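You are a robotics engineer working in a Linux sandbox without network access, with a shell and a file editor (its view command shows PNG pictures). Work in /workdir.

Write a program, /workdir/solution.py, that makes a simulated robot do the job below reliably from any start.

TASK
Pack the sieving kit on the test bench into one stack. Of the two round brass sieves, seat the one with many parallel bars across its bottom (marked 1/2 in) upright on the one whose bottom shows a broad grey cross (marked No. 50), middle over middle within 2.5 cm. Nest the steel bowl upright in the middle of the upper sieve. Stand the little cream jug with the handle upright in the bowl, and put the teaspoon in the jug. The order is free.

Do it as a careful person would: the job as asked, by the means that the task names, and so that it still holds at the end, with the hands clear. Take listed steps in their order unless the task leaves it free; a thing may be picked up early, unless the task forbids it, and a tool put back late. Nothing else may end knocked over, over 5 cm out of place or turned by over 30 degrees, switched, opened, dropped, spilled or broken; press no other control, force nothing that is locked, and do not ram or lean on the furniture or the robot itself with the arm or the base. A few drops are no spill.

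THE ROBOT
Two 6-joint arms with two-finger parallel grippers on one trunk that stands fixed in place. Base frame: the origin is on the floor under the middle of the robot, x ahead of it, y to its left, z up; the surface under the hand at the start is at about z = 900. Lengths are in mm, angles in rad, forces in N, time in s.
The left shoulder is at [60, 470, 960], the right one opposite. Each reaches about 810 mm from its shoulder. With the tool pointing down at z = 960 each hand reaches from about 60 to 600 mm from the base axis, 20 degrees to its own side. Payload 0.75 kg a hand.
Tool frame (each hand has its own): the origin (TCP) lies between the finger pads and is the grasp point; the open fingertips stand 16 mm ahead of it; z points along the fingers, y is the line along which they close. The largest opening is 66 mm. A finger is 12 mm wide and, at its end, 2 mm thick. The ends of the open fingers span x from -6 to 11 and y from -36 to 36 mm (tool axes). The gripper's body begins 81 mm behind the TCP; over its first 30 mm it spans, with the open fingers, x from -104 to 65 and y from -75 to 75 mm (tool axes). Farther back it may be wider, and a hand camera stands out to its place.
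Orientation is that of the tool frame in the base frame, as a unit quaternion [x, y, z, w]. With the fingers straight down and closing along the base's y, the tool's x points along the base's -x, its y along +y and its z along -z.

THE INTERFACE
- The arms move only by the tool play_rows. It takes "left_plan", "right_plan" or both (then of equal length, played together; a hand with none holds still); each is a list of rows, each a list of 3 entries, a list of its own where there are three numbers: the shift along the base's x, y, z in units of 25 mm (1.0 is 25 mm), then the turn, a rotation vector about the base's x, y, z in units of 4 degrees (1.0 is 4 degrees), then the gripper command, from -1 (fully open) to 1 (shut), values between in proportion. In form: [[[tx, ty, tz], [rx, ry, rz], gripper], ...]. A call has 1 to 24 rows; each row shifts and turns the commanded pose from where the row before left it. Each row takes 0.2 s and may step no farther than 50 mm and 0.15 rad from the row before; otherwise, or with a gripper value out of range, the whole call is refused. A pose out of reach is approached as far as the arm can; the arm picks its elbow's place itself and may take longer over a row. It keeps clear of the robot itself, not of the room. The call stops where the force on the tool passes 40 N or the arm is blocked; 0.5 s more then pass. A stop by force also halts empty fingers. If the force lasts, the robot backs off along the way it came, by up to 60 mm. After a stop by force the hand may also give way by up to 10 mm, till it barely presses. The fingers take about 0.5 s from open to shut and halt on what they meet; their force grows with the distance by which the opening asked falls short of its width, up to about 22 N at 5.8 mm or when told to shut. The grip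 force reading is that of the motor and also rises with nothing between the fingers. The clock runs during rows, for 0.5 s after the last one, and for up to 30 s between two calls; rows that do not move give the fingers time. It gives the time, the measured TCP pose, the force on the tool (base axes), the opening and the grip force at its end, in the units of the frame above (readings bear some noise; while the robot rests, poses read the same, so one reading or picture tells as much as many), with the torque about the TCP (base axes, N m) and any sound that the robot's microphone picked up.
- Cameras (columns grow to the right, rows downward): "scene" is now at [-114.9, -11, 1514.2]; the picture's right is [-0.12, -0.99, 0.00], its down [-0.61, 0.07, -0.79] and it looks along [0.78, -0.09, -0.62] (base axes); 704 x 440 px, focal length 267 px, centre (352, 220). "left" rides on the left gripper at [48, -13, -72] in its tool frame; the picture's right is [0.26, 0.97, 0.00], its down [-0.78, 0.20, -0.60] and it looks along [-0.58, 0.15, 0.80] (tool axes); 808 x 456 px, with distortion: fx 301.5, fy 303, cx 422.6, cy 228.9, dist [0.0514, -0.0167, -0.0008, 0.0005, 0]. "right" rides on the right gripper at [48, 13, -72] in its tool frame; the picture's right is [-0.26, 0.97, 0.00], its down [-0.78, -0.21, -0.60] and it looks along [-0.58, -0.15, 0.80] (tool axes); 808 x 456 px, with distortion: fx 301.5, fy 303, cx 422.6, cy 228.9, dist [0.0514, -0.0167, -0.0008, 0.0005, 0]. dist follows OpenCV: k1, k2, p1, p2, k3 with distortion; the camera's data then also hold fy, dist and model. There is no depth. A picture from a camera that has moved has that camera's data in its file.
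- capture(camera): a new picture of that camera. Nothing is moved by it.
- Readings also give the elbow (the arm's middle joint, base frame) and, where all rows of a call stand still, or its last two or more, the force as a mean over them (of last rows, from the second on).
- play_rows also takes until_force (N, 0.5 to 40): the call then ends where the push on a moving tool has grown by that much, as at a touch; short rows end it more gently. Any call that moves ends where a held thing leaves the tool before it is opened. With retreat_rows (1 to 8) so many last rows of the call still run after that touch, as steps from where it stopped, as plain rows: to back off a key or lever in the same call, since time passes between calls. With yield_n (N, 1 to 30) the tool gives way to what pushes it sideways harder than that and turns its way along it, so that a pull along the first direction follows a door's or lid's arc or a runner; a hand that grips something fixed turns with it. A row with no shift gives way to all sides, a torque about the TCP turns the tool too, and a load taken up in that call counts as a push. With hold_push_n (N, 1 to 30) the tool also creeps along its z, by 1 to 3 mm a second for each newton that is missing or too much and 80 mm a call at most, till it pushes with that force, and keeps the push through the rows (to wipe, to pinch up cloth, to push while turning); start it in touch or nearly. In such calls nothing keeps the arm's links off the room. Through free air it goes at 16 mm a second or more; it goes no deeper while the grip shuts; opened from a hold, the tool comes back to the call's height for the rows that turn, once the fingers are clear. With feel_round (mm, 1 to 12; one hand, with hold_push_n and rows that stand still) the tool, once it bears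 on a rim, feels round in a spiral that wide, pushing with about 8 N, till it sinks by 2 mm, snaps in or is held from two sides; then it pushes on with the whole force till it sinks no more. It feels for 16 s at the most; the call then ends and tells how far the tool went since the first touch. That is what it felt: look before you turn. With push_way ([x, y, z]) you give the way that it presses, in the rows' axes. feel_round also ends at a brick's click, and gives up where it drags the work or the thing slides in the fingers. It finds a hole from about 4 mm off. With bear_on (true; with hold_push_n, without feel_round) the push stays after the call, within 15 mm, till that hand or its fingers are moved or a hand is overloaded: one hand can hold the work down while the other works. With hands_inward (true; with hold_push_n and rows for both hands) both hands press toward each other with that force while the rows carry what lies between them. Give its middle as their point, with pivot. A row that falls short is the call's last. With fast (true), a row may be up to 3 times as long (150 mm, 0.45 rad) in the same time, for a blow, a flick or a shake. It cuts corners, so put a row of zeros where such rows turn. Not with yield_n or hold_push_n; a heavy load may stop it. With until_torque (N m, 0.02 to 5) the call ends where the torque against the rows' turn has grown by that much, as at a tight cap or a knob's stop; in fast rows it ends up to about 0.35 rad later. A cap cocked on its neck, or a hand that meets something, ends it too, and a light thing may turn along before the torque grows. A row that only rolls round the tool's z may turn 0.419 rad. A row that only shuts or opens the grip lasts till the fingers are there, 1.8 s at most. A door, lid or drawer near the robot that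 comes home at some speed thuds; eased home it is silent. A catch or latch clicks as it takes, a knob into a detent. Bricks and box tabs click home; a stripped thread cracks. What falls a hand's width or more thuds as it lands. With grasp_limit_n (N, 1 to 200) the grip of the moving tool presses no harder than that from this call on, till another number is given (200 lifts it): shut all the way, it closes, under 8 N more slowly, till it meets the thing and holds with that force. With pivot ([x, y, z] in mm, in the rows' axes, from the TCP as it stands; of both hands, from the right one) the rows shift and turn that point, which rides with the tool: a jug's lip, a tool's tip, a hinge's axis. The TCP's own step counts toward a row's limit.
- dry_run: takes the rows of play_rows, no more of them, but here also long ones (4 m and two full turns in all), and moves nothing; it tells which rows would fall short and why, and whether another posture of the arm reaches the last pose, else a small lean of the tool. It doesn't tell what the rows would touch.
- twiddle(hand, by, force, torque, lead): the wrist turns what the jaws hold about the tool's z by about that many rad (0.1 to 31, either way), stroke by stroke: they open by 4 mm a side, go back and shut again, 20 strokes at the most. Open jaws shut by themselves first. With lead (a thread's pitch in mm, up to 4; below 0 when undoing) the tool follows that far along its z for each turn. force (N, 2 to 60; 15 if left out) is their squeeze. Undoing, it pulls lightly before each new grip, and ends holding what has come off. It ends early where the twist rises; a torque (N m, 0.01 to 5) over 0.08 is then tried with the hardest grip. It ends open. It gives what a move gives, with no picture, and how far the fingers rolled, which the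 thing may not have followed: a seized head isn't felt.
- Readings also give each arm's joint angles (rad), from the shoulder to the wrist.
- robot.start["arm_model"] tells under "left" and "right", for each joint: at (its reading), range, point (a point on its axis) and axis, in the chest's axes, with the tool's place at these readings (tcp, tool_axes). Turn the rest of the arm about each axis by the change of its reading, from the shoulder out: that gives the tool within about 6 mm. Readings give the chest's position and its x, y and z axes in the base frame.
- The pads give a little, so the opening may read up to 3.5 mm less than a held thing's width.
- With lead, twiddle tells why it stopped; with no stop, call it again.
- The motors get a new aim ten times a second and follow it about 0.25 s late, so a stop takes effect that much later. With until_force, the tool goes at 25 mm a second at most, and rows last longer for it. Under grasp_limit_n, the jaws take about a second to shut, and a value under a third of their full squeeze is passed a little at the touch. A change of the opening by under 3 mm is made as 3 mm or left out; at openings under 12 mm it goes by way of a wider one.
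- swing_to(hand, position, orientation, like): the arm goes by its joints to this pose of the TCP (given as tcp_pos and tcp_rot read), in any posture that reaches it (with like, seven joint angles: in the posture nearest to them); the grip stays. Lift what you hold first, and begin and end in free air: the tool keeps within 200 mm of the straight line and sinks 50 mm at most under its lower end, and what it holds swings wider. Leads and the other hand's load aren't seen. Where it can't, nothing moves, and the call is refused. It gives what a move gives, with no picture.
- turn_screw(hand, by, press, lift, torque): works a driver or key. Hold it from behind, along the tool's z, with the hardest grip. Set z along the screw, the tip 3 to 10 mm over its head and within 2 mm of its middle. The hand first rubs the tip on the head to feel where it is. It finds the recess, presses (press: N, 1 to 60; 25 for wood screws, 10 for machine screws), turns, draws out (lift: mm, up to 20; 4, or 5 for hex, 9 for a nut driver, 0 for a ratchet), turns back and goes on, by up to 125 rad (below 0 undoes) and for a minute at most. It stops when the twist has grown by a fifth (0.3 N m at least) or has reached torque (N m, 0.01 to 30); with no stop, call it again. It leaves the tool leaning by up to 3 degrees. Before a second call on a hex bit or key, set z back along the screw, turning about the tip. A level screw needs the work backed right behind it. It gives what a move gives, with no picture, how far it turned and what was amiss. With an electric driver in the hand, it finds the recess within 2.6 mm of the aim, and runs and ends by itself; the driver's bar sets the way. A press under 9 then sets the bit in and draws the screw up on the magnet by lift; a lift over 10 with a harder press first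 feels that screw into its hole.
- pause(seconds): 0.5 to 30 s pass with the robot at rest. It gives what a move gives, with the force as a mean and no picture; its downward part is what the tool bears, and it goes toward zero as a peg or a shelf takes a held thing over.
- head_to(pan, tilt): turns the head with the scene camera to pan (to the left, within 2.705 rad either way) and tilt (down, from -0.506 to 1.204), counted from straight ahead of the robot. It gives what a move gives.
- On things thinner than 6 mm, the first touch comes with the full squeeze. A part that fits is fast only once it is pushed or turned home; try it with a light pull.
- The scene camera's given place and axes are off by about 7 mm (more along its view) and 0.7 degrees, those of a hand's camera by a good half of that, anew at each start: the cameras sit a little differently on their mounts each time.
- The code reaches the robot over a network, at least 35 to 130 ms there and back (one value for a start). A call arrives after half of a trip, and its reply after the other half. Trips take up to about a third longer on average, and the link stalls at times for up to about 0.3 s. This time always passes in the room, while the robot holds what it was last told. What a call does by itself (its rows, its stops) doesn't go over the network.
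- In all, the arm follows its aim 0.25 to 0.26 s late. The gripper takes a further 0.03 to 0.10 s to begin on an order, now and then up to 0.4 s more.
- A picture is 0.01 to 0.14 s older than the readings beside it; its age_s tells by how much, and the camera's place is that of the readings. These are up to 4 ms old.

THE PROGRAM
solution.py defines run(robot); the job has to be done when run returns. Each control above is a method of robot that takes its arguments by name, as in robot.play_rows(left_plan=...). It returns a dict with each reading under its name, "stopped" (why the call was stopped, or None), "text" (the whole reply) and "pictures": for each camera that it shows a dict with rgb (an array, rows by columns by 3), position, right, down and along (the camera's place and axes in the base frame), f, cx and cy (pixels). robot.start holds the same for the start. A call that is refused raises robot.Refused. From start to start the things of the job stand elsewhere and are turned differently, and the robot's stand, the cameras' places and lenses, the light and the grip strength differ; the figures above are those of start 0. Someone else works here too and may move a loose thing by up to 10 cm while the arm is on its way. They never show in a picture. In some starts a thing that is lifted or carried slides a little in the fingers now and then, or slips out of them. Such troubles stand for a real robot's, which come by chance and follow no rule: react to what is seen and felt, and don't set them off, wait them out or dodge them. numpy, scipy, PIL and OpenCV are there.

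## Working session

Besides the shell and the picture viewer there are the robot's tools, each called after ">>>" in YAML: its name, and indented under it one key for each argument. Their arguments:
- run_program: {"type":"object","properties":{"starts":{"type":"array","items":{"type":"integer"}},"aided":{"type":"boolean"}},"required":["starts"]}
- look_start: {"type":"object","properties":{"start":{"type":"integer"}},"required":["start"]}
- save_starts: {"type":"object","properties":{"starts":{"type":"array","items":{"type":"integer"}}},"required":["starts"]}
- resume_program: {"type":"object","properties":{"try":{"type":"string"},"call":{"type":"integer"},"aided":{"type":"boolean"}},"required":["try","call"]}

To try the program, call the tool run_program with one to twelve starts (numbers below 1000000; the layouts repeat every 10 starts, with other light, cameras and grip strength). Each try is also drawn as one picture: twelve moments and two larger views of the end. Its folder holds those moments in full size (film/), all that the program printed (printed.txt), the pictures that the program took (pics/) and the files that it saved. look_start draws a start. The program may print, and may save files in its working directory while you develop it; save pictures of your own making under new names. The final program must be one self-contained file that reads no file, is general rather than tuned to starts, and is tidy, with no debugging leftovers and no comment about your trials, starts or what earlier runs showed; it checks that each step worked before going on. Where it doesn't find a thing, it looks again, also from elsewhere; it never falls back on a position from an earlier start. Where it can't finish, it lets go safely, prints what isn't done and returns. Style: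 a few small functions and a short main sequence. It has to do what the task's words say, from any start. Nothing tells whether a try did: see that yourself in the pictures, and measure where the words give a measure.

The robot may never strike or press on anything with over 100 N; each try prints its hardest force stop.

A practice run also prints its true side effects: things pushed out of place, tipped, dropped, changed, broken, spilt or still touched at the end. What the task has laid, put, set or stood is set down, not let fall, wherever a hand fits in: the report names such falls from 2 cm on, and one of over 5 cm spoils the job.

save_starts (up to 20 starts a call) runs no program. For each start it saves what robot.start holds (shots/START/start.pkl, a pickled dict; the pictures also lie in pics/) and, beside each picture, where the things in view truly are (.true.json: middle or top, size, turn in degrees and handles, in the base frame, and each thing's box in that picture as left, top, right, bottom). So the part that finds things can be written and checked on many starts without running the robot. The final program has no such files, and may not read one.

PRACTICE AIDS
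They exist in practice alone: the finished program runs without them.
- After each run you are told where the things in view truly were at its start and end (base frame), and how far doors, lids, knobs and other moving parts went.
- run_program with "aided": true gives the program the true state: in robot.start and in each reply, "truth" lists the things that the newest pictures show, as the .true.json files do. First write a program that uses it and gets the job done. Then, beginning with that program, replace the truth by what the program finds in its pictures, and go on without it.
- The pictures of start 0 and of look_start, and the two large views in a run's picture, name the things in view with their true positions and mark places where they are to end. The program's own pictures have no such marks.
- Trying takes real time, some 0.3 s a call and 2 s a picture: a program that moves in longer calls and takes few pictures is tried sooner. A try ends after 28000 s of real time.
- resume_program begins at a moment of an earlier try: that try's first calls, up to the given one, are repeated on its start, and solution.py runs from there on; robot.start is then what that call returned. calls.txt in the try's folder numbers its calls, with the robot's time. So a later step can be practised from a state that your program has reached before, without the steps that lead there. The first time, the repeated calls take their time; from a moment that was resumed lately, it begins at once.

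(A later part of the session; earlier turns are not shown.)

```bash
cd /workdir; python3 -c "
import json,pickle
for s in range(20):
    t={}
    d=pickle.load(open(f'shots/{s}/start.pkl','rb'))
    print('---',s,d['left_tcp_pos'],d['right_tcp_pos'],d['head pan, tilt'],d['chest position'],d['pictures']['scene']['f'],d['pictures']['left']['f'])
    for th in json.load(open(f'shots/{s}/pics/000_scene.true.json'))['things']:
        print('  ',th['name'],th['centre'],th.get('size'),th.get('yaw'),th.get('tilt'),th.get('foot_top_z'),th.get('handles'))
"
python3 -c "
from PIL import Image
for k in range(2):
    im=Image.new('RGB',(704*2,300*5))
    for i in range(10):
        a=Image.open(f'/workdir/shots/{k*10+i}/pics/000_scene.png').crop((176,165,176+352,165+150)).resize((704,300),Image.LANCZOS)
        im.paste(a,((i%2)*704,(i//2)*300))
    im.save(f'/tmp/m{k}.png')
"
```

```text
--- 0 [279.5, 80.2, 1160.7] [294.9, -197.1, 1162.4] [-0.119, 0.663] [0.1, 0.1, 960.0] 267.2 301.5
   test sieve [447.0, 255.0, 926.0] [200.0, 200.0, 52.0] 179.0 0 [900.0, 952.0] None
   test sieve [450.0, 13.0, 926.0] [200.0, 200.0, 52.0] 0.0 0 [900.0, 952.0] None
   weighing bowl [445.0, -297.0, 930.0] [156.0, 152.0, 61.0] 0.0 0 [900.0, 961.0] None
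   creamer jug [412.0, -200.0, 937.0] [90.0, 63.0, 75.0] 0.0 0 [900.0, 975.0] None
   teaspoon [410.0, -115.0, 907.0] [140.0, 29.0, 14.0] 0.0 0 [900.0, 914.0] [[391.0, -115.0, 907.0]]
   gauge plunger [655.0, -50.0, 1093.0] None None None None [[655.0, -50.0, 1176.0]]
   bench balance tare key [549.0, -405.0, 938.0] None None None None [[548.0, -405.0, 941.0]]
   hot plate dial [584.0, 235.0, 939.0] None None None None [[579.0, 235.0, 939.0]]
--- 1 [300.4, 470.4, 1159.7] [313.7, -277.2, 1162.7] [0.016, 0.946] [-0.1, -0.1, 960.2] 288.9 301.5
   test sieve [427.0, 249.0, 926.0] [200.0, 200.0, 52.0] 179.0 0 [900.0, 952.0] None
   test sieve [430.0, 30.0, 926.0] [200.0, 200.0, 52.0] 0.0 0 [900.0, 952.0] None
   weighing bowl [400.0, -377.0, 930.0] [156.0, 152.0, 61.0] -115.0 0 [900.0, 961.0] None
   creamer jug [381.0, -224.0, 937.0] [90.0, 63.0, 75.0] 3.0 0 [900.0, 975.0] None
   teaspoon [410.0, -115.0, 907.0] [140.0, 29.0, 14.0] 0.0 0 [900.0, 914.0] [[391.0, -115.0, 907.0]]
   pan of damp stone [410.0, 490.0, 952.0] [200.0, 140.0, 35.0] -87.0 0 [935.0, 970.0] None
   pan of damp stone [410.0, 490.0, 917.0] [200.0, 140.0, 35.0] -90.0 0 [900.0, 935.0] None
   tin of asphalt binder [410.0, 660.0, 927.0] [80.0, 80.0, 55.0] 0.0 0 [900.0, 955.0] None
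   sample cup [560.0, 490.0, 955.0] [90.0, 88.0, 110.0] 0.0 0 [900.0, 1010.0] None
   bench balance tare key [549.0, -405.0, 938.0] None None None None [[548.0, -405.0, 941.0]]
   sample oven power switch [506.0, 715.0, 957.0] None None None None [[502.0, 715.0, 956.0]]
   asphalt core [410.0, 770.0, 931.0] [100.0, 100.0, 62.0] 0.0 0 [900.0, 962.0] None
   sample oven door [495.0, 823.0, 1137.0] None None None None [[446.0, 655.0, 1135.0]]
   gauge plunger [655.0, -50.0, 1093.0] None None None None [[655.0, -50.0, 1176.0]]
   hot plate dial [584.0, 235.0, 939.0] None None None None [[579.0, 235.0, 939.0]]
   bench balance [660.0, -340.0, 929.0] [220.0, 280.0, 59.0] -90.0 0 [900.0, 959.0] None
--- 2 [300.8, 469.9, 1187.9] [298.1, -294.2, 1191.6] [-0.157, 0.956] [-0.1, -0.1, 960.0] 266.0 301.5
   test sieve [480.0, 210.0, 926.0] [200.0, 200.0, 52.0] 0.0 0 [900.0, 952.0] None
   test sieve [442.0, -18.0, 926.0] [200.0, 200.0, 52.0] -85.0 0 [900.0, 952.0] None
   weighing bowl [438.0, -396.0, 930.0] [156.0, 152.0, 61.0] 172.0 0 [900.0, 961.0] None
   creamer jug [394.0, -242.0, 937.0] [90.0, 63.0, 75.0] 98.0 0 [900.0, 975.0] None
   teaspoon [460.0, -165.0, 907.0] [140.0, 29.0, 14.0] 0.0 0 [900.0, 914.0] [[441.0, -165.0, 907.0]]
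   pan of damp stone [460.0, 440.0, 952.0] [200.0, 140.0, 35.0] -87.0 0 [935.0, 970.0] None
   pan of damp stone [460.0, 440.0, 917.0] [200.0, 140.0, 35.0] -90.0 0 [900.0, 935.0] None
   tin of asphalt binder [460.0, 610.0, 927.0] [80.0, 80.0, 55.0] 0.0 0 [900.0, 955.0] None
   asphalt core [460.0, 720.0, 931.0] [100.0, 100.0, 62.0] 0.0 0 [900.0, 962.0] None
   sample oven door [545.0, 773.0, 1137.0] None None None None [[496.0, 605.0, 1135.0]]
   sample cup [610.0, 440.0, 955.0] [90.0, 88.0, 110.0] 0.0 0 [900.0, 1010.0] None
   sample oven power switch [556.0, 665.0, 957.0] None None None None [[552.0, 665.0, 956.0]]
   bench balance tare key [599.0, -455.0, 938.0] None None None None [[598.0, -455.0, 941.0]]
--- 3 [279.4, 80.4, 1160.4] [307.9, -175.9, 1161.6] [-0.044, 0.843] [0.2, 0.2, 960.0] 360.5 301.5
   test sieve [451.0, 265.0, 926.0] [200.0, 200.0, 52.0] -89.0 0 [900.0, 952.0] None
   test sieve [401.0, 28.0, 926.0] [200.0, 200.0, 52.0] 98.0 0 [900.0, 952.0] None
   weighing bowl [445.0, -297.0, 930.0] [156.0, 152.0, 61.0] 0.0 0 [900.0, 961.0] None
   creamer jug [412.0, -200.0, 937.0] [90.0, 63.0, 75.0] 0.0 0 [900.0, 975.0] None
   teaspoon [427.0, -114.0, 907.0] [140.0, 29.0, 14.0] -2.0 0 [900.0, 914.0] [[408.0, -114.0, 907.0]]
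   gauge plunger [655.0, -50.0, 1093.0] None None None None [[655.0, -50.0, 1176.0]]
   bench balance tare key [549.0, -405.0, 938.0] None None None None [[548.0, -405.0, 941.0]]
   hot plate dial [584.0, 235.0, 939.0] None None None None [[579.0, 235.0, 939.0]]
--- 4 [300.4, 469.6, 1157.9] [308.5, -174.7, 1161.9] [-0.03, 0.766] [-0.1, 0.1, 960.1] 324.9 301.5
   test sieve [530.0, 260.0, 926.0] [200.0, 200.0, 52.0] 0.0 0 [900.0, 952.0] None
   test sieve [496.0, 23.0, 926.0] [200.0, 200.0, 52.0] -87.0 0 [900.0, 952.0] None
   weighing bowl [545.0, -297.0, 930.0] [156.0, 152.0, 61.0] 0.0 0 [900.0, 961.0] None
   creamer jug [512.0, -200.0, 937.0] [90.0, 63.0, 75.0] 0.0 0 [900.0, 975.0] None
   teaspoon [469.0, -138.0, 907.0] [140.0, 29.0, 14.0] 180.0 0 [900.0, 914.0] [[488.0, -138.0, 907.0]]
   pan of damp stone [510.0, 490.0, 952.0] [200.0, 140.0, 35.0] -87.0 0 [935.0, 970.0] None
   pan of damp stone [510.0, 490.0, 917.0] [200.0, 140.0, 35.0] -90.0 0 [900.0, 935.0] None
   tin of asphalt binder [510.0, 660.0, 927.0] [80.0, 80.0, 55.0] 0.0 0 [900.0, 955.0] None
   sample cup [660.0, 490.0, 955.0] [90.0, 88.0, 110.0] 0.0 0 [900.0, 1010.0] None
   asphalt core [510.0, 770.0, 931.0] [100.0, 100.0, 62.0] 0.0 0 [900.0, 962.0] None
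   sample oven power switch [606.0, 715.0, 957.0] None None None None [[602.0, 715.0, 956.0]]
--- 5 [300.3, 470.2, 1159.9] [276.9, -221.2, 1162.3] [-0.113, 0.981] [0.2, -0.2, 959.9] 342.6 301.5
   test sieve [427.0, 200.0, 926.0] [200.0, 200.0, 52.0] -90.0 0 [900.0, 952.0] None
   test sieve [423.0, -19.0, 926.0] [200.0, 200.0, 52.0] -89.0 0 [900.0, 952.0] None
   weighing bowl [388.0, -403.0, 930.0] [156.0, 152.0, 61.0] 41.0 0 [900.0, 961.0] None
   creamer jug [412.0, -250.0, 937.0] [90.0, 63.0, 75.0] 0.0 0 [900.0, 975.0] None
   teaspoon [445.0, -174.0, 907.0] [140.0, 29.0, 14.0] 171.0 0 [900.0, 914.0] [[464.0, -177.0, 907.0]]
   pan of damp stone [410.0, 440.0, 952.0] [200.0, 140.0, 35.0] -87.0 0 [935.0, 970.0] None
   pan of damp stone [410.0, 440.0, 917.0] [200.0, 140.0, 35.0] -90.0 0 [900.0, 935.0] None
   tin of asphalt binder [410.0, 610.0, 927.0] [80.0, 80.0, 55.0] 0.0 0 [900.0, 955.0] None
   sample cup [560.0, 440.0, 955.0] [90.0, 88.0, 110.0] 0.0 0 [900.0, 1010.0] None
   sample oven power switch [506.0, 665.0, 957.0] None None None None [[502.0, 665.0, 956.0]]
   asphalt core [410.0, 720.0, 931.0] [100.0, 100.0, 62.0] 0.0 0 [900.0, 962.0] None
   sample oven door [495.0, 773.0, 1137.0] None None None None [[446.0, 605.0, 1135.0]]
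   gauge plunger [655.0, -100.0, 1093.0] None None None None [[655.0, -100.0, 1176.0]]
   bench balance tare key [549.0, -455.0, 938.0] None None None None [[548.0, -455.0, 941.0]]
--- 6 [300.2, 469.9, 1159.3] [273.4, -225.3, 1162.8] [-0.14, 0.726] [0.1, 0.0, 960.1] 359.3 301.5
   test sieve [430.0, 210.0, 926.0] [200.0, 200.0, 52.0] 0.0 0 [900.0, 952.0] None
   test sieve [421.0, -28.0, 926.0] [200.0, 200.0, 52.0] 178.0 0 [900.0, 952.0] None
   weighing bowl [399.0, -454.0, 930.0] [156.0, 152.0, 61.0] 146.0 0 [900.0, 961.0] None
   creamer jug [412.0, -250.0, 937.0] [90.0, 63.0, 75.0] 0.0 0 [900.0, 975.0] None
   teaspoon [438.0, -176.0, 907.0] [140.0, 29.0, 14.0] 1.0 0 [900.0, 914.0] [[419.0, -177.0, 907.0]]
   pan of damp stone [410.0, 440.0, 952.0] [200.0, 140.0, 35.0] -87.0 0 [935.0, 970.0] None
   pan of damp stone [410.0, 440.0, 917.0] [200.0, 140.0, 35.0] -90.0 0 [900.0, 935.0] None
   tin of asphalt binder [410.0, 610.0, 927.0] [80.0, 80.0, 55.0] 0.0 0 [900.0, 955.0] None
   sample cup [560.0, 440.0, 955.0] [90.0, 88.0, 110.0] 0.0 0 [900.0, 1010.0] None
   sample oven power switch [506.0, 665.0, 957.0] None None None None [[502.0, 665.0, 956.0]]
   asphalt core [410.0, 720.0, 931.0] [100.0, 100.0, 62.0] 0.0 0 [900.0, 962.0] None
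   sample oven door [495.0, 773.0, 1137.0] None None None None [[446.0, 605.0, 1135.0]]
   gauge plunger [655.0, -100.0, 1093.0] None None None None [[655.0, -100.0, 1176.0]]
   bench balance tare key [549.0, -455.0, 938.0] None None None None [[548.0, -455.0, 941.0]]
--- 7 [300.6, 470.4, 1158.3] [287.8, -206.4, 1162.0] [0.033, 0.766] [0.1, 0.0, 960.0] 351.3 301.5
   test sieve [455.0, 266.0, 926.0] [200.0, 200.0, 52.0] 178.0 0 [900.0, 952.0] None
   test sieve [484.0, 40.0, 926.0] [200.0, 200.0, 52.0] 89.0 0 [900.0, 952.0] None
   weighing bowl [452.0, -395.0, 930.0] [156.0, 152.0, 61.0] 92.0 0 [900.0, 961.0] None
   creamer jug [465.0, -216.0, 937.0] [90.0, 63.0, 75.0] 4.0 0 [900.0, 975.0] None
   teaspoon [460.0, -115.0, 907.0] [140.0, 29.0, 14.0] 0.0 0 [900.0, 914.0] [[441.0, -115.0, 907.0]]
   pan of damp stone [460.0, 490.0, 952.0] [200.0, 140.0, 35.0] -87.0 0 [935.0, 970.0] None
   pan of damp stone [460.0, 490.0, 917.0] [200.0, 140.0, 35.0] -90.0 0 [900.0, 935.0] None
   tin of asphalt binder [460.0, 660.0, 927.0] [80.0, 80.0, 55.0] 0.0 0 [900.0, 955.0] None
   sample cup [610.0, 490.0, 955.0] [90.0, 88.0, 110.0] 0.0 0 [900.0, 1010.0] None
   asphalt core [460.0, 770.0, 931.0] [100.0, 100.0, 62.0] 0.0 0 [900.0, 962.0] None
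   bench balance tare key [599.0, -405.0, 938.0] None None None None [[598.0, -405.0, 941.0]]
   sample oven door [545.0, 823.0, 1137.0] None None None None [[496.0, 655.0, 1135.0]]
   gauge plunger [705.0, -50.0, 1093.0] None None None None [[705.0, -50.0, 1176.0]]
--- 8 [300.5, 469.9, 1183.5] [308.6, -283.2, 1186.1] [-0.108, 0.974] [-0.2, -0.2, 960.1] 309.8 301.5
   test sieve [422.0, 214.0, 926.0] [200.0, 200.0, 52.0] -94.0 0 [900.0, 952.0] None
   test sieve [395.0, -25.0, 926.0] [200.0, 200.0, 52.0] -95.0 0 [900.0, 952.0] None
   weighing bowl [389.0, -426.0, 930.0] [156.0, 152.0, 61.0] -84.0 0 [900.0, 961.0] None
   creamer jug [412.0, -250.0, 937.0] [90.0, 63.0, 75.0] 0.0 0 [900.0, 975.0] None
   teaspoon [410.0, -165.0, 907.0] [140.0, 29.0, 14.0] 0.0 0 [900.0, 914.0] [[391.0, -165.0, 907.0]]
   pan of damp stone [410.0, 440.0, 952.0] [200.0, 140.0, 35.0] -87.0 0 [935.0, 970.0] None
   pan of damp stone [410.0, 440.0, 917.0] [200.0, 140.0, 35.0] -90.0 0 [900.0, 935.0] None
   tin of asphalt binder [410.0, 610.0, 927.0] [80.0, 80.0, 55.0] 0.0 0 [900.0, 955.0] None
   sample cup [560.0, 440.0, 955.0] [90.0, 88.0, 110.0] 0.0 0 [900.0, 1010.0] None
   sample oven power switch [506.0, 665.0, 957.0] None None None None [[502.0, 665.0, 956.0]]
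   sample oven door [495.0, 773.0, 1137.0] None None None None [[446.0, 605.0, 1135.0]]
   asphalt core [410.0, 720.0, 931.0] [100.0, 100.0, 62.0] 0.0 0 [900.0, 962.0] None
   bench balance tare key [549.0, -455.0, 938.0] None None None None [[548.0, -455.0, 941.0]]
   gauge plunger [655.0, -100.0, 1093.0] None None None None [[655.0, -100.0, 1176.0]]
--- 9 [300.7, 469.7, 1192.5] [301.4, -290.6, 1196.0] [-0.166, 0.824] [-0.1, 0.0, 960.2] 362.3 301.5
   test sieve [515.0, 219.0, 926.0] [200.0, 200.0, 52.0] -3.0 0 [900.0, 952.0] None
   test sieve [492.0, -19.0, 926.0] [200.0, 200.0, 52.0] -82.0 0 [900.0, 952.0] None
   weighing bowl [458.0, -425.0, 930.0] [156.0, 152.0, 61.0] 93.0 0 [900.0, 961.0] None
   creamer jug [462.0, -250.0, 937.0] [90.0, 63.0, 75.0] 0.0 0 [900.0, 975.0] None
   teaspoon [460.0, -165.0, 907.0] [140.0, 29.0, 14.0] 0.0 0 [900.0, 914.0] [[441.0, -165.0, 907.0]]
   pan of damp stone [460.0, 440.0, 952.0] [200.0, 140.0, 35.0] -87.0 0 [935.0, 970.0] None
   pan of damp stone [460.0, 440.0, 917.0] [200.0, 140.0, 35.0] -90.0 0 [900.0, 935.0] None
   tin of asphalt binder [460.0, 610.0, 927.0] [80.0, 80.0, 55.0] 0.0 0 [900.0, 955.0] None
   sample oven door [545.0, 773.0, 1137.0] None None None None [[496.0, 605.0, 1135.0]]
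   asphalt core [460.0, 720.0, 931.0] [100.0, 100.0, 62.0] 0.0 0 [900.0, 962.0] None
   sample cup [610.0, 440.0, 955.0] [90.0, 88.0, 110.0] 0.0 0 [900.0, 1010.0] None
   sample oven power switch [556.0, 665.0, 957.0] None None None None [[552.0, 665.0, 956.0]]
   bench balance tare key [599.0, -455.0, 938.0] None None None None [[598.0, -455.0, 941.0]]
--- 10 [300.1, 470.0, 1157.8] [304.9, -180.4, 1162.0] [0.094, 0.944] [-0.0, 0.1, 960.0] 308.6 301.5
   test sieve [447.0, 255.0, 926.0] [200.0, 200.0, 52.0] 179.0 0 [900.0, 952.0] None
   test sieve [450.0, 13.0, 926.0] [200.0, 200.0, 52.0] 0.0 0 [900.0, 952.0] None
   weighing bowl [445.0, -297.0, 930.0] [156.0, 152.0, 61.0] 0.0 0 [900.0, 961.0] None
   creamer jug [412.0, -200.0, 937.0] [90.0, 63.0, 75.0] 0.0 0 [900.0, 975.0] None
   teaspoon [410.0, -115.0, 907.0] [140.0, 29.0, 14.0] 0.0 0 [900.0, 914.0] [[391.0, -115.0, 907.0]]
   pan of damp stone [410.0, 490.0, 952.0] [200.0, 140.0, 35.0] -87.0 0 [935.0, 970.0] None
   pan of damp stone [410.0, 490.0, 917.0] [200.0, 140.0, 35.0] -90.0 0 [900.0, 935.0] None
   tin of asphalt binder [410.0, 660.0, 927.0] [80.0, 80.0, 55.0] 0.0 0 [900.0, 955.0] None
   sample cup [560.0, 490.0, 955.0] [90.0, 88.0, 110.0] 0.0 0 [900.0, 1010.0] None
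   gauge plunger [655.0, -50.0, 1093.0] None None None None [[655.0, -50.0, 1176.0]]
   sample oven power switch [506.0, 715.0, 957.0] None None None None [[502.0, 715.0, 956.0]]
   asphalt core [410.0, 770.0, 931.0] [100.0, 100.0, 62.0] 0.0 0 [900.0, 962.0] None
   bench balance tare key [549.0, -405.0, 938.0] None None None None [[548.0, -405.0, 941.0]]
   sample oven door [495.0, 823.0, 1137.0] None None None None [[446.0, 655.0, 1135.0]]
   hot plate dial [584.0, 235.0, 939.0] None None None None [[579.0, 235.0, 939.0]]
   core height gauge [680.0, -50.0, 1040.0] [170.0, 220.0, 280.0] -90.0 0 [900.0, 1180.0] None
--- 11 [300.5, 470.6, 1159.7] [296.1, -194.8, 1162.3] [-0.222, 0.63] [0.1, 0.2, 960.1] 302.8 301.5
   test sieve [427.0, 249.0, 926.0] [200.0, 200.0, 52.0] 179.0 0 [900.0, 952.0] None
   test sieve [430.0, 30.0, 926.0] [200.0, 200.0, 52.0] 0.0 0 [900.0, 952.0] None
   weighing bowl [400.0, -377.0, 930.0] [156.0, 152.0, 61.0] -115.0 0 [900.0, 961.0] None
   creamer jug [381.0, -224.0, 937.0] [90.0, 63.0, 75.0] 3.0 0 [900.0, 975.0] None
   teaspoon [410.0, -115.0, 907.0] [140.0, 29.0, 14.0] 0.0 0 [900.0, 914.0] [[391.0, -115.0, 907.0]]
   pan of damp stone [410.0, 490.0, 952.0] [200.0, 140.0, 35.0] -87.0 0 [935.0, 970.0] None
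   pan of damp stone [410.0, 490.0, 917.0] [200.0, 140.0, 35.0] -90.0 0 [900.0, 935.0] None
   tin of asphalt binder [410.0, 660.0, 927.0] [80.0, 80.0, 55.0] 0.0 0 [900.0, 955.0] None
   sample cup [560.0, 490.0, 955.0] [90.0, 88.0, 110.0] 0.0 0 [900.0, 1010.0] None
   asphalt core [410.0, 770.0, 931.0] [100.0, 100.0, 62.0] 0.0 0 [900.0, 962.0] None
   gauge plunger [655.0, -50.0, 1093.0] None None None None [[655.0, -50.0, 1176.0]]
   bench balance tare key [549.0, -405.0, 938.0] None None None None [[548.0, -405.0, 941.0]]
   sample oven door [495.0, 823.0, 1137.0] None None None None [[446.0, 655.0, 1135.0]]
   hot plate dial [584.0, 235.0, 939.0] None None None None [[579.0, 235.0, 939.0]]
--- 12 [300.4, 470.1, 1158.9] [292.7, -200.3, 1162.3] [-0.127, 0.644] [0.1, -0.1, 960.0] 285.0 301.5
   test sieve [480.0, 210.0, 926.0] [200.0, 200.0, 52.0] 0.0 0 [900.0, 952.0] None
   test sieve [442.0, -18.0, 926.0] [200.0, 200.0, 52.0] -85.0 0 [900.0, 952.0] None
   weighing bowl [438.0, -396.0, 930.0] [156.0, 152.0, 61.0] 172.0 0 [900.0, 961.0] None
   creamer jug [394.0, -242.0, 937.0] [90.0, 63.0, 75.0] 98.0 0 [900.0, 975.0] None
   teaspoon [460.0, -165.0, 907.0] [140.0, 29.0, 14.0] 0.0 0 [900.0, 914.0] [[441.0, -165.0, 907.0]]
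   pan of damp stone [460.0, 440.0, 952.0] [200.0, 140.0, 35.0] -87.0 0 [935.0, 970.0] None
   pan of damp stone [460.0, 440.0, 917.0] [200.0, 140.0, 35.0] -90.0 0 [900.0, 935.0] None
   tin of asphalt binder [460.0, 610.0, 927.0] [80.0, 80.0, 55.0] 0.0 0 [900.0, 955.0] None
   asphalt core [460.0, 720.0, 931.0] [100.0, 100.0, 62.0] 0.0 0 [900.0, 962.0] None
   sample cup [610.0, 440.0, 955.0] [90.0, 88.0, 110.0] 0.0 0 [900.0, 1010.0] None
   sample oven power switch [556.0, 665.0, 957.0] None None None None [[552.0, 665.0, 956.0]]
   sample oven door [545.0, 773.0, 1137.0] None None None None [[496.0, 605.0, 1135.0]]
   gauge plunger [705.0, -100.0, 1093.0] None None None None [[705.0, -100.0, 1176.0]]
--- 13 [300.3, 469.9, 1160.4] [282.0, -214.9, 1161.9] [0.161, 0.951] [-0.1, 0.2, 960.0] 301.0 301.5
   test sieve [451.0, 265.0, 926.0] [200.0, 200.0, 52.0] -89.0 0 [900.0, 952.0] None
   test sieve [401.0, 28.0, 926.0] [200.0, 200.0, 52.0] 98.0 0 [900.0, 952.0] None
   weighing bowl [445.0, -297.0, 930.0] [156.0, 152.0, 61.0] 0.0 0 [900.0, 961.0] None
   creamer jug [412.0, -200.0, 937.0] [90.0, 63.0, 75.0] 0.0 0 [900.0, 975.0] None
   teaspoon [427.0, -114.0, 907.0] [140.0, 29.0, 14.0] -2.0 0 [900.0, 914.0] [[408.0, -114.0, 907.0]]
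   pan of damp stone [410.0, 490.0, 952.0] [200.0, 140.0, 35.0] -87.0 0 [935.0, 970.0] None
   pan of damp stone [410.0, 490.0, 917.0] [200.0, 140.0, 35.0] -90.0 0 [900.0, 935.0] None
   tin of asphalt binder [410.0, 660.0, 927.0] [80.0, 80.0, 55.0] 0.0 0 [900.0, 955.0] None
   sample cup [560.0, 490.0, 955.0] [90.0, 88.0, 110.0] 0.0 0 [900.0, 1010.0] None
   sample oven power switch [506.0, 715.0, 957.0] None None None None [[502.0, 715.0, 956.0]]
   asphalt core [410.0, 770.0, 931.0] [100.0, 100.0, 62.0] 0.0 0 [900.0, 962.0] None
   bench balance tare key [549.0, -405.0, 938.0] None None None None [[548.0, -405.0, 941.0]]
   sample oven door [495.0, 823.0, 1137.0] None None None None [[446.0, 655.0, 1135.0]]
   gauge plunger [655.0, -50.0, 1093.0] None None None None [[655.0, -50.0, 1176.0]]
   hot plate dial [584.0, 235.0, 939.0] None None None None [[579.0, 235.0, 939.0]]
--- 14 [278.5, 82.4, 1160.8] [291.5, -201.6, 1162.2] [-0.028, 0.901] [0.0, -0.1, 960.1] 292.5 301.5
   test sieve [530.0, 260.0, 926.0] [200.0, 200.0, 52.0] 0.0 0 [900.0, 952.0] None
   test sieve [496.0, 23.0, 926.0] [200.0, 200.0, 52.0] -87.0 0 [900.0, 952.0] None
   weighing bowl [545.0, -297.0, 930.0] [156.0, 152.0, 61.0] 0.0 0 [900.0, 961.0] None
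   creamer jug [512.0, -200.0, 937.0] [90.0, 63.0, 75.0] 0.0 0 [900.0, 975.0] None
   teaspoon [469.0, -138.0, 907.0] [140.0, 29.0, 14.0] 180.0 0 [900.0, 914.0] [[488.0, -138.0, 907.0]]
--- 15 [300.3, 470.1, 1159.7] [312.8, -278.8, 1162.6] [-0.159, 0.939] [-0.1, -0.0, 960.1] 333.2 301.5
   test sieve [427.0, 200.0, 926.0] [200.0, 200.0, 52.0] -90.0 0 [900.0, 952.0] None
   test sieve [423.0, -19.0, 926.0] [200.0, 200.0, 52.0] -89.0 0 [900.0, 952.0] None
   weighing bowl [388.0, -403.0, 930.0] [156.0, 152.0, 61.0] 41.0 0 [900.0, 961.0] None
   creamer jug [412.0, -250.0, 937.0] [90.0, 63.0, 75.0] 0.0 0 [900.0, 975.0] None
   teaspoon [445.0, -174.0, 907.0] [140.0, 29.0, 14.0] 171.0 0 [900.0, 914.0] [[464.0, -177.0, 907.0]]
   pan of damp stone [410.0, 440.0, 952.0] [200.0, 140.0, 35.0] -87.0 0 [935.0, 970.0] None
   pan of damp stone [410.0, 440.0, 917.0] [200.0, 140.0, 35.0] -90.0 0 [900.0, 935.0] None
   tin of asphalt binder [410.0, 610.0, 927.0] [80.0, 80.0, 55.0] 0.0 0 [900.0, 955.0] None
   sample cup [560.0, 440.0, 955.0] [90.0, 88.0, 110.0] 0.0 0 [900.0, 1010.0] None
   sample oven power switch [506.0, 665.0, 957.0] None None None None [[502.0, 665.0, 956.0]]
   asphalt core [410.0, 720.0, 931.0] [100.0, 100.0, 62.0] 0.0 0 [900.0, 962.0] None
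   sample oven door [495.0, 773.0, 1137.0] None None None None [[446.0, 605.0, 1135.0]]
   bench balance tare key [549.0, -455.0, 938.0] None None None None [[548.0, -455.0, 941.0]]
   gauge plunger [655.0, -100.0, 1093.0] None None None None [[655.0, -100.0, 1176.0]]
   bench balance [660.0, -390.0, 929.0] [220.0, 280.0, 59.0] -90.0 0 [900.0, 959.0] None
--- 16 [300.3, 470.0, 1159.0] [274.3, -224.4, 1163.1] [-0.11, 0.826] [0.1, -0.1, 960.0] 288.8 301.5
   test sieve [430.0, 210.0, 926.0] [200.0, 200.0, 52.0] 0.0 0 [900.0, 952.0] None
   test sieve [421.0, -28.0, 926.0] [200.0, 200.0, 52.0] 178.0 0 [900.0, 952.0] None
   weighing bowl [399.0, -454.0, 930.0] [156.0, 152.0, 61.0] 146.0 0 [900.0, 961.0] None
   creamer jug [412.0, -250.0, 937.0] [90.0, 63.0, 75.0] 0.0 0 [900.0, 975.0] None
   teaspoon [438.0, -176.0, 907.0] [140.0, 29.0, 14.0] 1.0 0 [900.0, 914.0] [[419.0, -177.0, 907.0]]
   pan of damp stone [410.0, 440.0, 952.0] [200.0, 140.0, 35.0] -87.0 0 [935.0, 970.0] None
   pan of damp stone [410.0, 440.0, 917.0] [200.0, 140.0, 35.0] -90.0 0 [900.0, 935.0] None
   tin of asphalt binder [410.0, 610.0, 927.0] [80.0, 80.0, 55.0] 0.0 0 [900.0, 955.0] None
   sample cup [560.0, 440.0, 955.0] [90.0, 88.0, 110.0] 0.0 0 [900.0, 1010.0] None
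   sample oven power switch [506.0, 665.0, 957.0] None None None None [[502.0, 665.0, 956.0]]
   asphalt core [410.0, 720.0, 931.0] [100.0, 100.0, 62.0] 0.0 0 [900.0, 962.0] None
   sample oven door [495.0, 773.0, 1137.0] None None None None [[446.0, 605.0, 1135.0]]
   gauge plunger [655.0, -100.0, 1093.0] None None None None [[655.0, -100.0, 1176.0]]
   bench balance tare key [549.0, -455.0, 938.0] None None None None [[548.0, -455.0, 941.0]]
--- 17 [300.7, 470.5, 1158.8] [289.6, -203.5, 1162.2] [-0.049, 0.663] [0.1, 0.1, 960.1] 291.8 301.5
   test sieve [455.0, 266.0, 926.0] [200.0, 200.0, 52.0] 178.0 0 [900.0, 952.0] None
   test sieve [484.0, 40.0, 926.0] [200.0, 200.0, 52.0] 89.0 0 [900.0, 952.0] None
   weighing bowl [452.0, -395.0, 930.0] [156.0, 152.0, 61.0] 92.0 0 [900.0, 961.0] None
   creamer jug [465.0, -216.0, 937.0] [90.0, 63.0, 75.0] 4.0 0 [900.0, 975.0] None
   teaspoon [460.0, -115.0, 907.0] [140.0, 29.0, 14.0] 0.0 0 [900.0, 914.0] [[441.0, -115.0, 907.0]]
   pan of damp stone [460.0, 490.0, 952.0] [200.0, 140.0, 35.0] -87.0 0 [935.0, 970.0] None
   pan of damp stone [460.0, 490.0, 917.0] [200.0, 140.0, 35.0] -90.0 0 [900.0, 935.0] None
   tin of asphalt binder [460.0, 660.0, 927.0] [80.0, 80.0, 55.0] 0.0 0 [900.0, 955.0] None
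   sample cup [610.0, 490.0, 955.0] [90.0, 88.0, 110.0] 0.0 0 [900.0, 1010.0] None
   asphalt core [460.0, 770.0, 931.0] [100.0, 100.0, 62.0] 0.0 0 [900.0, 962.0] None
   bench balance tare key [599.0, -405.0, 938.0] None None None None [[598.0, -405.0, 941.0]]
   sample oven door [545.0, 823.0, 1137.0] None None None None [[496.0, 655.0, 1135.0]]
   gauge plunger [705.0, -50.0, 1093.0] None None None None [[705.0, -50.0, 1176.0]]
--- 18 [300.2, 469.7, 1160.3] [309.6, -282.0, 1163.0] [-0.093, 0.923] [-0.0, -0.0, 959.9] 338.9 301.5
   test sieve [422.0, 214.0, 926.0] [200.0, 200.0, 52.0] -94.0 0 [900.0, 952.0] None
   test sieve [395.0, -25.0, 926.0] [200.0, 200.0, 52.0] -95.0 0 [900.0, 952.0] None
   weighing bowl [389.0, -426.0, 930.0] [156.0, 152.0, 61.0] -84.0 0 [900.0, 961.0] None
   creamer jug [412.0, -250.0, 937.0] [90.0, 63.0, 75.0] 0.0 0 [900.0, 975.0] None
   teaspoon [410.0, -165.0, 907.0] [140.0, 29.0, 14.0] 0.0 0 [900.0, 914.0] [[391.0, -165.0, 907.0]]
   pan of damp stone [410.0, 440.0, 952.0] [200.0, 140.0, 35.0] -87.0 0 [935.0, 970.0] None
   pan of damp stone [410.0, 440.0, 917.0] [200.0, 140.0, 35.0] -90.0 0 [900.0, 935.0] None
   tin of asphalt binder [410.0, 610.0, 927.0] [80.0, 80.0, 55.0] 0.0 0 [900.0, 955.0] None
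   sample cup [560.0, 440.0, 955.0] [90.0, 88.0, 110.0] 0.0 0 [900.0, 1010.0] None
   sample oven power switch [506.0, 665.0, 957.0] None None None None [[502.0, 665.0, 956.0]]
   asphalt core [410.0, 720.0, 931.0] [100.0, 100.0, 62.0] 0.0 0 [900.0, 962.0] None
   sample oven door [495.0, 773.0, 1137.0] None None None None [[446.0, 605.0, 1135.0]]
   bench balance tare key [549.0, -455.0, 938.0] None None None None [[548.0, -455.0, 941.0]]
   gauge plunger [655.0, -100.0, 1093.0] None None None None [[655.0, -100.0, 1176.0]]
   bench balance [660.0, -390.0, 929.0] [220.0, 280.0, 59.0] -90.0 0 [900.0, 959.0] None
--- 19 [300.4, 469.7, 1158.9] [283.8, -211.8, 1162.0] [-0.265, 0.679] [0.0, -0.0, 960.1] 329.9 301.5
   test sieve [515.0, 219.0, 926.0] [200.0, 200.0, 52.0] -3.0 0 [900.0, 952.0] None
   test sieve [492.0, -19.0, 926.0] [200.0, 200.0, 52.0] -82.0 0 [900.0, 952.0] None
   weighing bowl [458.0, -425.0, 930.0] [156.0, 152.0, 61.0] 93.0 0 [900.0, 961.0] None
   creamer jug [462.0, -250.0, 937.0] [90.0, 63.0, 75.0] 0.0 0 [900.0, 975.0] None
   teaspoon [460.0, -165.0, 907.0] [140.0, 29.0, 14.0] 0.0 0 [900.0, 914.0] [[441.0, -165.0, 907.0]]
   pan of damp stone [460.0, 440.0, 952.0] [200.0, 140.0, 35.0] -87.0 0 [935.0, 970.0] None
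   pan of damp stone [460.0, 440.0, 917.0] [200.0, 140.0, 35.0] -90.0 0 [900.0, 935.0] None
   tin of asphalt binder [460.0, 610.0, 927.0] [80.0, 80.0, 55.0] 0.0 0 [900.0, 955.0] None
   asphalt core [460.0, 720.0, 931.0] [100.0, 100.0, 62.0] 0.0 0 [900.0, 962.0] None
   sample cup [610.0, 440.0, 955.0] [90.0, 88.0, 110.0] 0.0 0 [900.0, 1010.0] None
   sample oven power switch [556.0, 665.0, 957.0] None None None None [[552.0, 665.0, 956.0]]
   sample oven door [545.0, 773.0, 1137.0] None None None None [[496.0, 605.0, 1135.0]]
   gauge plunger [705.0, -100.0, 1093.0] None None None None [[705.0, -100.0, 1176.0]]
```

View /tmp/m0.png

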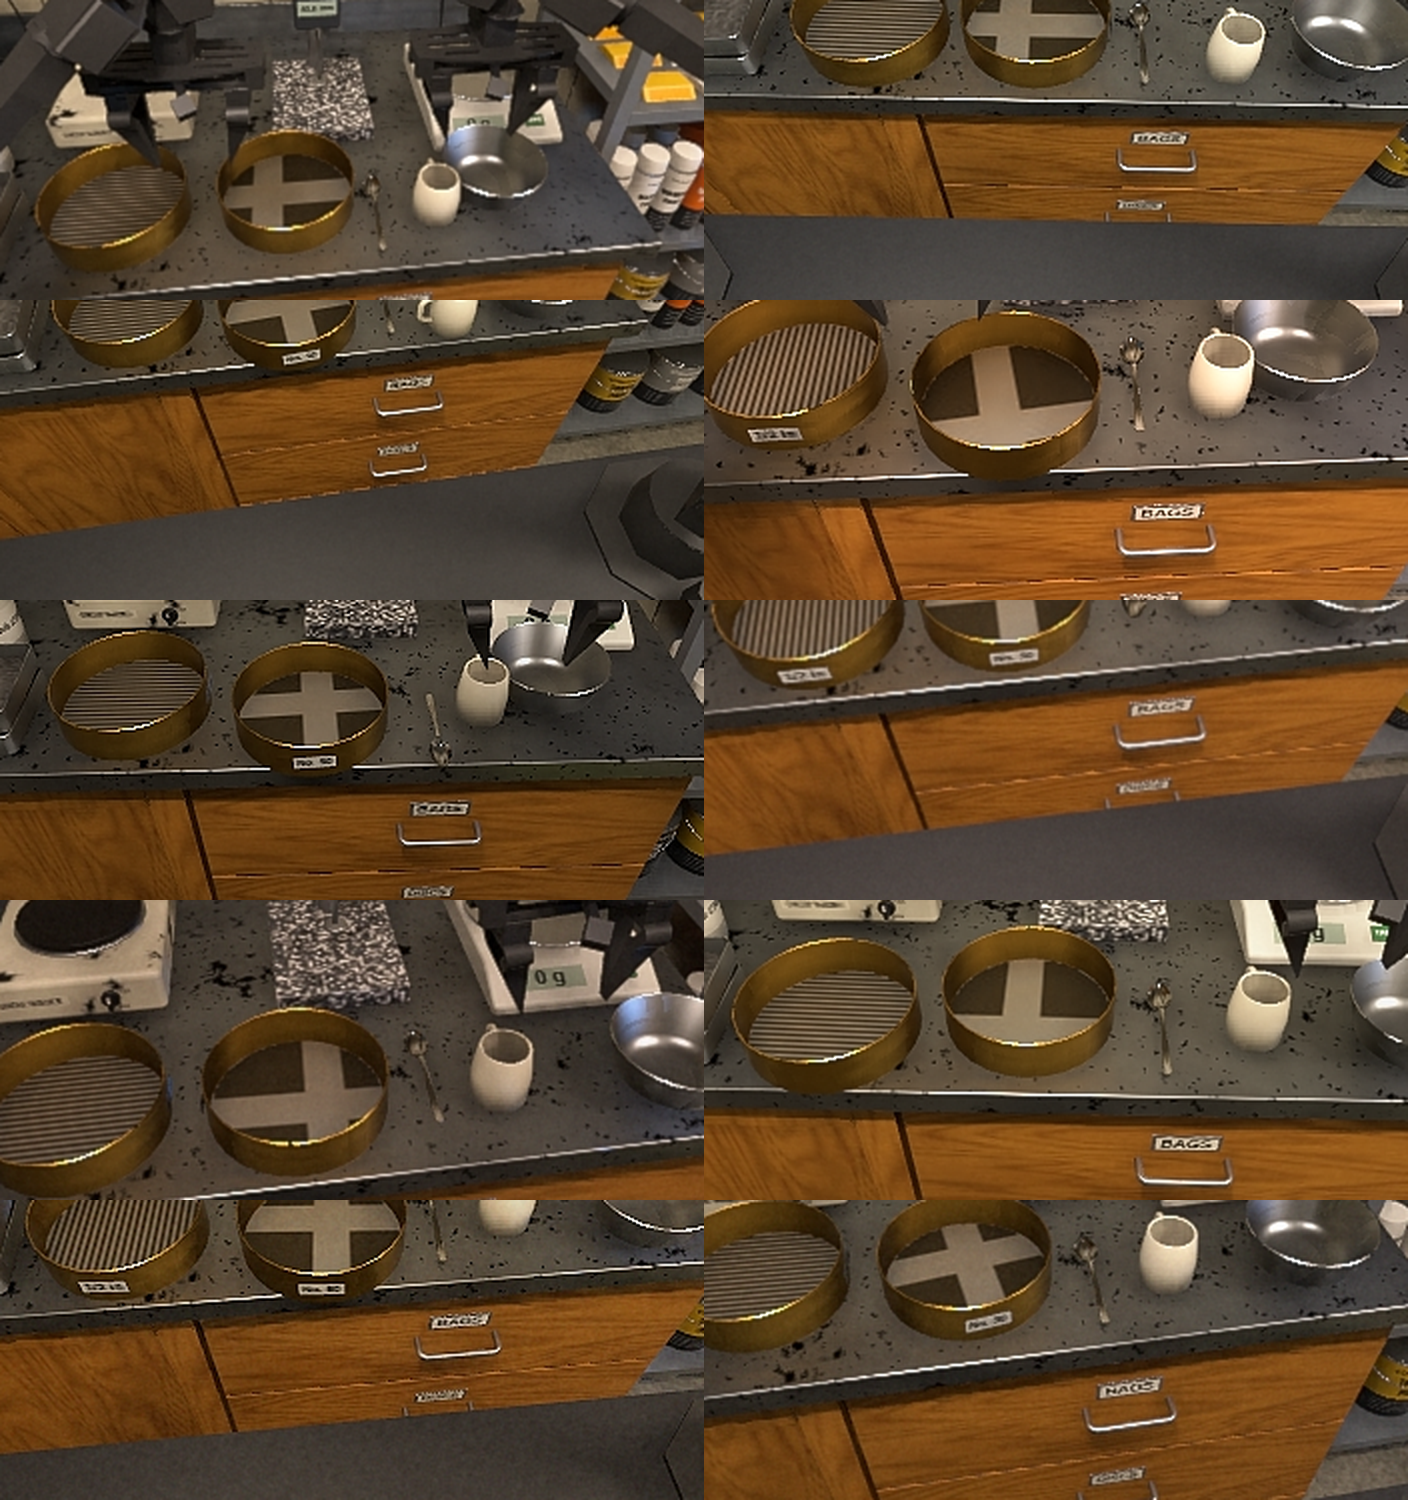

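```bash
cd /workdir; python3 -c "
from PIL import Image
im=Image.new('RGB',(808*2,456*3))
for i,s in enumerate([0,3,4]):
    im.paste(Image.open(f'/workdir/shots/{s}/pics/000_left.png'),(0,456*i))
    im.paste(Image.open(f'/workdir/shots/{s}/pics/000_right.png'),(808,456*i))
im.save('/tmp/h.png')
"
```

```text
(no output)
```

View /tmp/h.png

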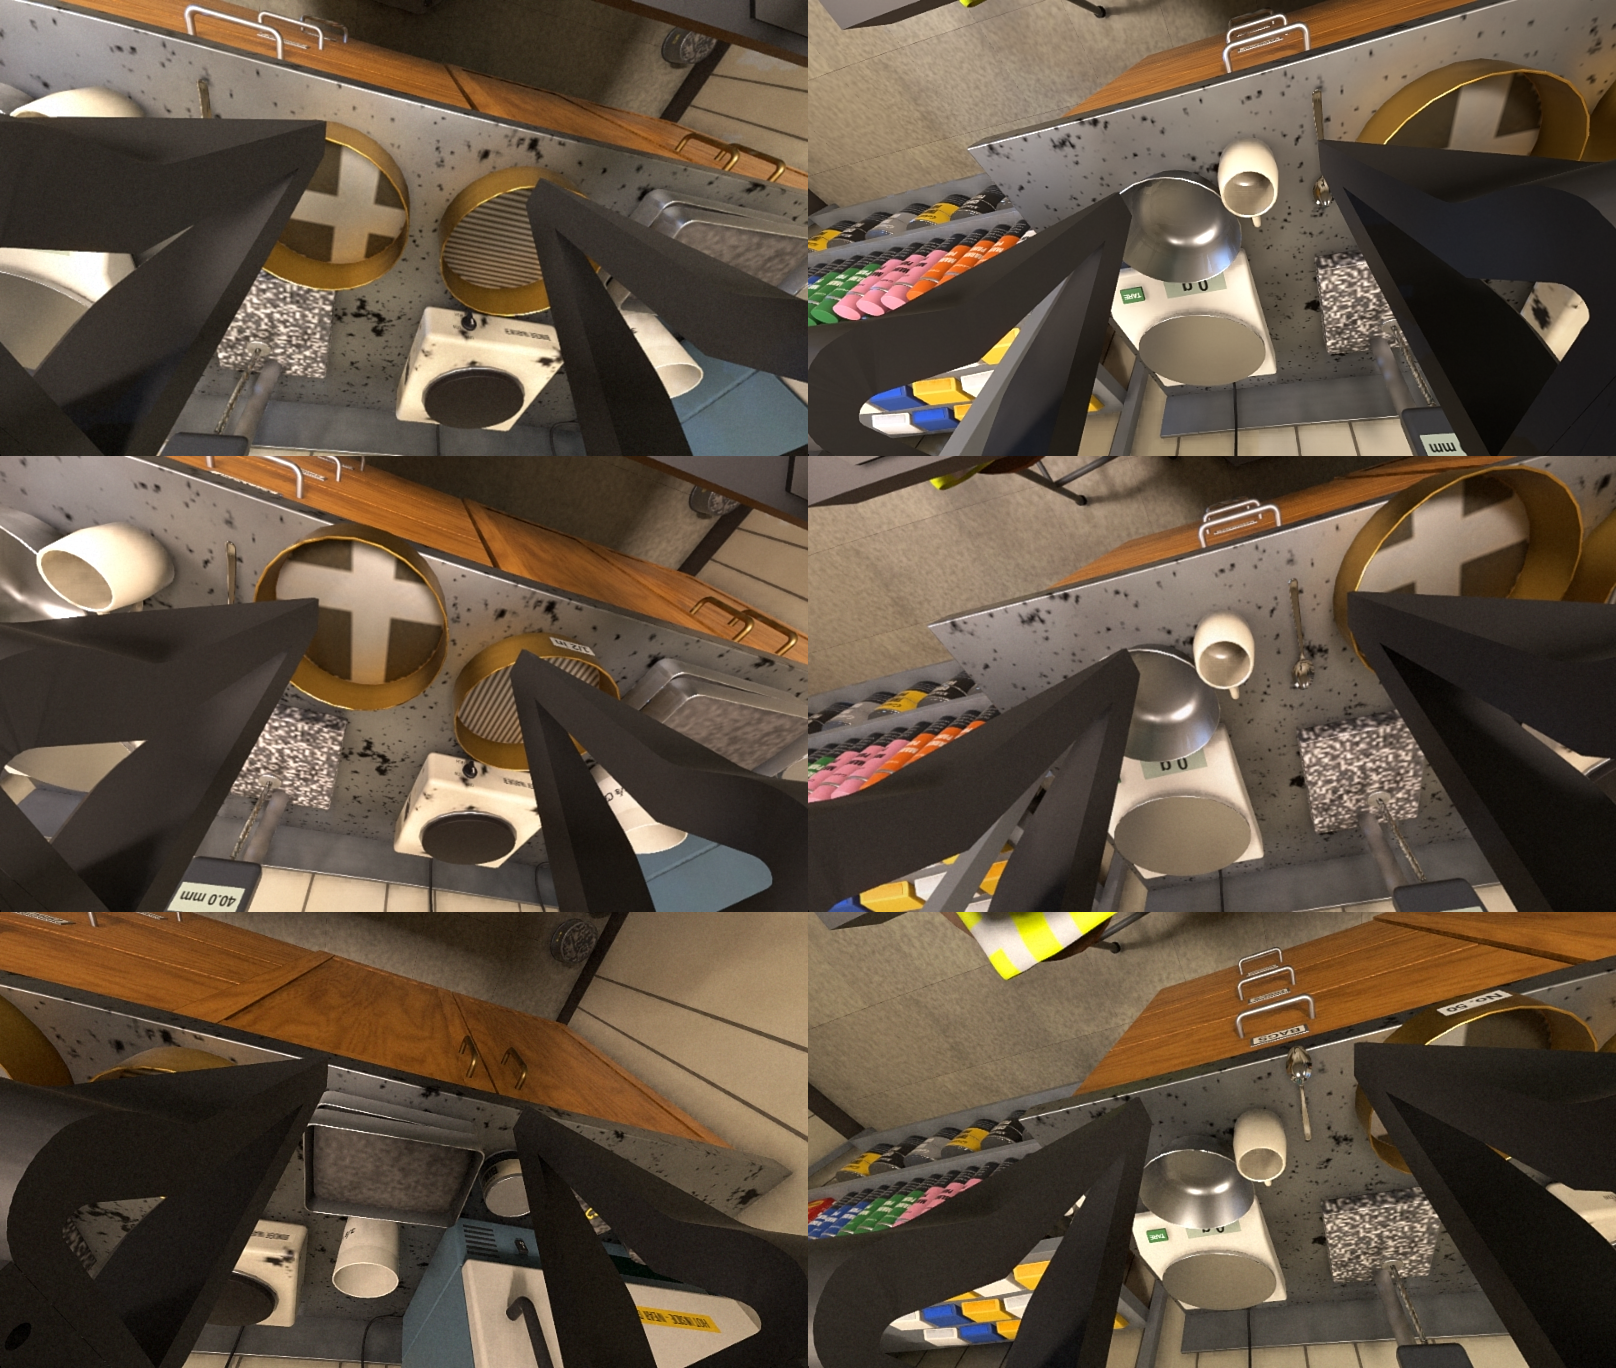

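>>> look_start:
  start: 4

```text
time: 0.0
left_tcp_pos: [300.4, 469.6, 1157.9]
left_tcp_rot: [0.0, 1.0, 0.001, -0.004]
left_contact_force: [-0.9, 0.7, -2.0]
left_ft_torque: [0.01, -0.05, 0.0]
left_finger_gap: 66.0
left_grasp_force: 0.1
left_joint angles: [0.002, -0.335, 0.0, 1.585, -0.002, 1.901, 0.002]
left_elbow: [17.0, 469.9, 1263.0]
right_tcp_pos: [308.5, -174.7, 1161.9]
right_tcp_rot: [0.0, 1.0, -0.003, -0.004]
right_contact_force: [0.0, -0.7, 0.8]
right_ft_torque: [0.02, 0.0, 0.0]
right_finger_gap: 66.0
right_grasp_force: 0.1
right_joint angles: [0.871, 0.178, 0.0, 0.993, 0.002, 1.981, 0.871]
right_elbow: [132.1, -385.1, 1245.0]
chest position: [-0.1, 0.1, 960.1]
chest axes: [[1.0, 0.0, 0.0], [0.0, 1.0, 0.0], [0.0, 0.0, 1.0]]
head pan, tilt: [-0.03, 0.766]
pictures: runs/002_start4/pics/000_scene.png, runs/002_start4/pics/000_right.png, runs/002_start4/pics/000_left.png
```

```bash
mkdir -p /workdir/dev; cd /workdir; cat > solution.py <<'EOF'
import numpy as np, pickle, os, time
from scipy.spatial.transform import Rotation as Rot
LOG=[]
def pose(r,h): return np.array(r[h+'_tcp_pos'],float), Rot.from_quat(r[h+'_tcp_rot'])
DOWN=Rot.from_quat([0,1,0,0])
def run(robot):
    print(os.getcwd(), os.listdir('.'), [a for a in dir(robot) if not a.startswith('_')])
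    st={'r':robot.start}
    cmd={h:pose(robot.start,h) for h in ('left','right')}
    def rec(tag,r):
        LOG.append((tag,r)); st['r']=r if 'left_tcp_pos' in r else st['r']
        return r
    def move(h,p,R,g=-1,step=30,**kw):
        p0,R0=cmd[h]
        d=np.array(p,float)-p0; w=(R*R0.inv()).as_rotvec()
        n=int(max(1,np.ceil(np.linalg.norm(d)/step),np.ceil(np.linalg.norm(w)/0.12)))
        rows=[[list(d/n/25),list(np.degrees(w)/n/4),g]]*n
        t=time.time()
        r=rec('move',robot.play_rows(**{h+'_plan':rows},**kw))
        cmd[h]=(np.array(p,float),R)
        pm,Rm=pose(r,h)
        print(h,'cmd',np.round(p),'err',np.round(pm-p,1),np.round(np.degrees((Rm*R.inv()).as_rotvec()),1),'F',r[h+'_contact_force'],'gap',r[h+'_finger_gap'],r['stopped'],list(r['pictures']),r['time'],round(time.time()-t,1))
        return r
    def cap(c):
        r=rec('cap',robot.capture(camera=c)); return r
    T={}
    for t in robot.start['truth'] if isinstance(robot.start['truth'],list) else robot.start['truth']['things']:
        T.setdefault(t['name'],[]).append(t)
    print(robot.start['truth'])
    r=rec('head',robot.head_to(pan=-0.1,tilt=0.8)); print(r['text']); print(list(r['pictures']))
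    r=move('left',[250,470,1160],DOWN); print(r['text'])
    move('right',[250,-470,1160],DOWN)
    r=cap('scene'); print(r['text'], r.keys())
    jug=np.array(T['creamer jug'][0]['centre']); sp=np.array(T['teaspoon'][0]['centre']); bw=np.array(T['weighing bowl'][0]['centre'])
    sv=sorted([np.array(t['centre']) for t in T['test sieve']],key=lambda c:-c[1])
    Ry=lambda a:Rot.from_euler('y',a,degrees=True)
    Rz=lambda a:Rot.from_euler('z',a,degrees=True)
    move('right',[jug[0]-60,jug[1],1100],DOWN); cap('right')
    move('right',[jug[0]-40,jug[1],1020],DOWN); cap('right')
    move('right',[jug[0]-40,jug[1],1020],DOWN,g=1);move('right',[jug[0]-40,jug[1],1020],DOWN,g=1); cap('right')
    move('right',[jug[0]-40,jug[1],1020],DOWN,g=0);move('right',[jug[0]-40,jug[1],1020],DOWN,g=0); cap('right')
    move('right',[sp[0]-40,sp[1],1020],DOWN); cap('right')
    move('right',[sp[0]-30,sp[1],960],DOWN); cap('right')
    move('right',[sp[0]-30,sp[1],1050],DOWN)
    move('right',[bw[0]-70,bw[1],1050],DOWN); cap('right')
    move('right',[250,-470,1160],DOWN)
    move('left',[sv[0][0]-100,sv[0][1],1100],DOWN); cap('left')
    move('left',[sv[0][0]-100,sv[0][1],1000],DOWN); cap('left')
    move('left',[sv[0][0]-100,sv[0][1],1000],DOWN,g=1);move('left',[sv[0][0]-100,sv[0][1],1000],DOWN,g=1); cap('left')
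    move('left',[sv[1][0]-100,sv[1][1]+30,1020],DOWN); cap('left')
    cap('scene')
    pickle.dump(LOG,open('log.pkl','wb'))
EOF
```

```text
(no output)
```

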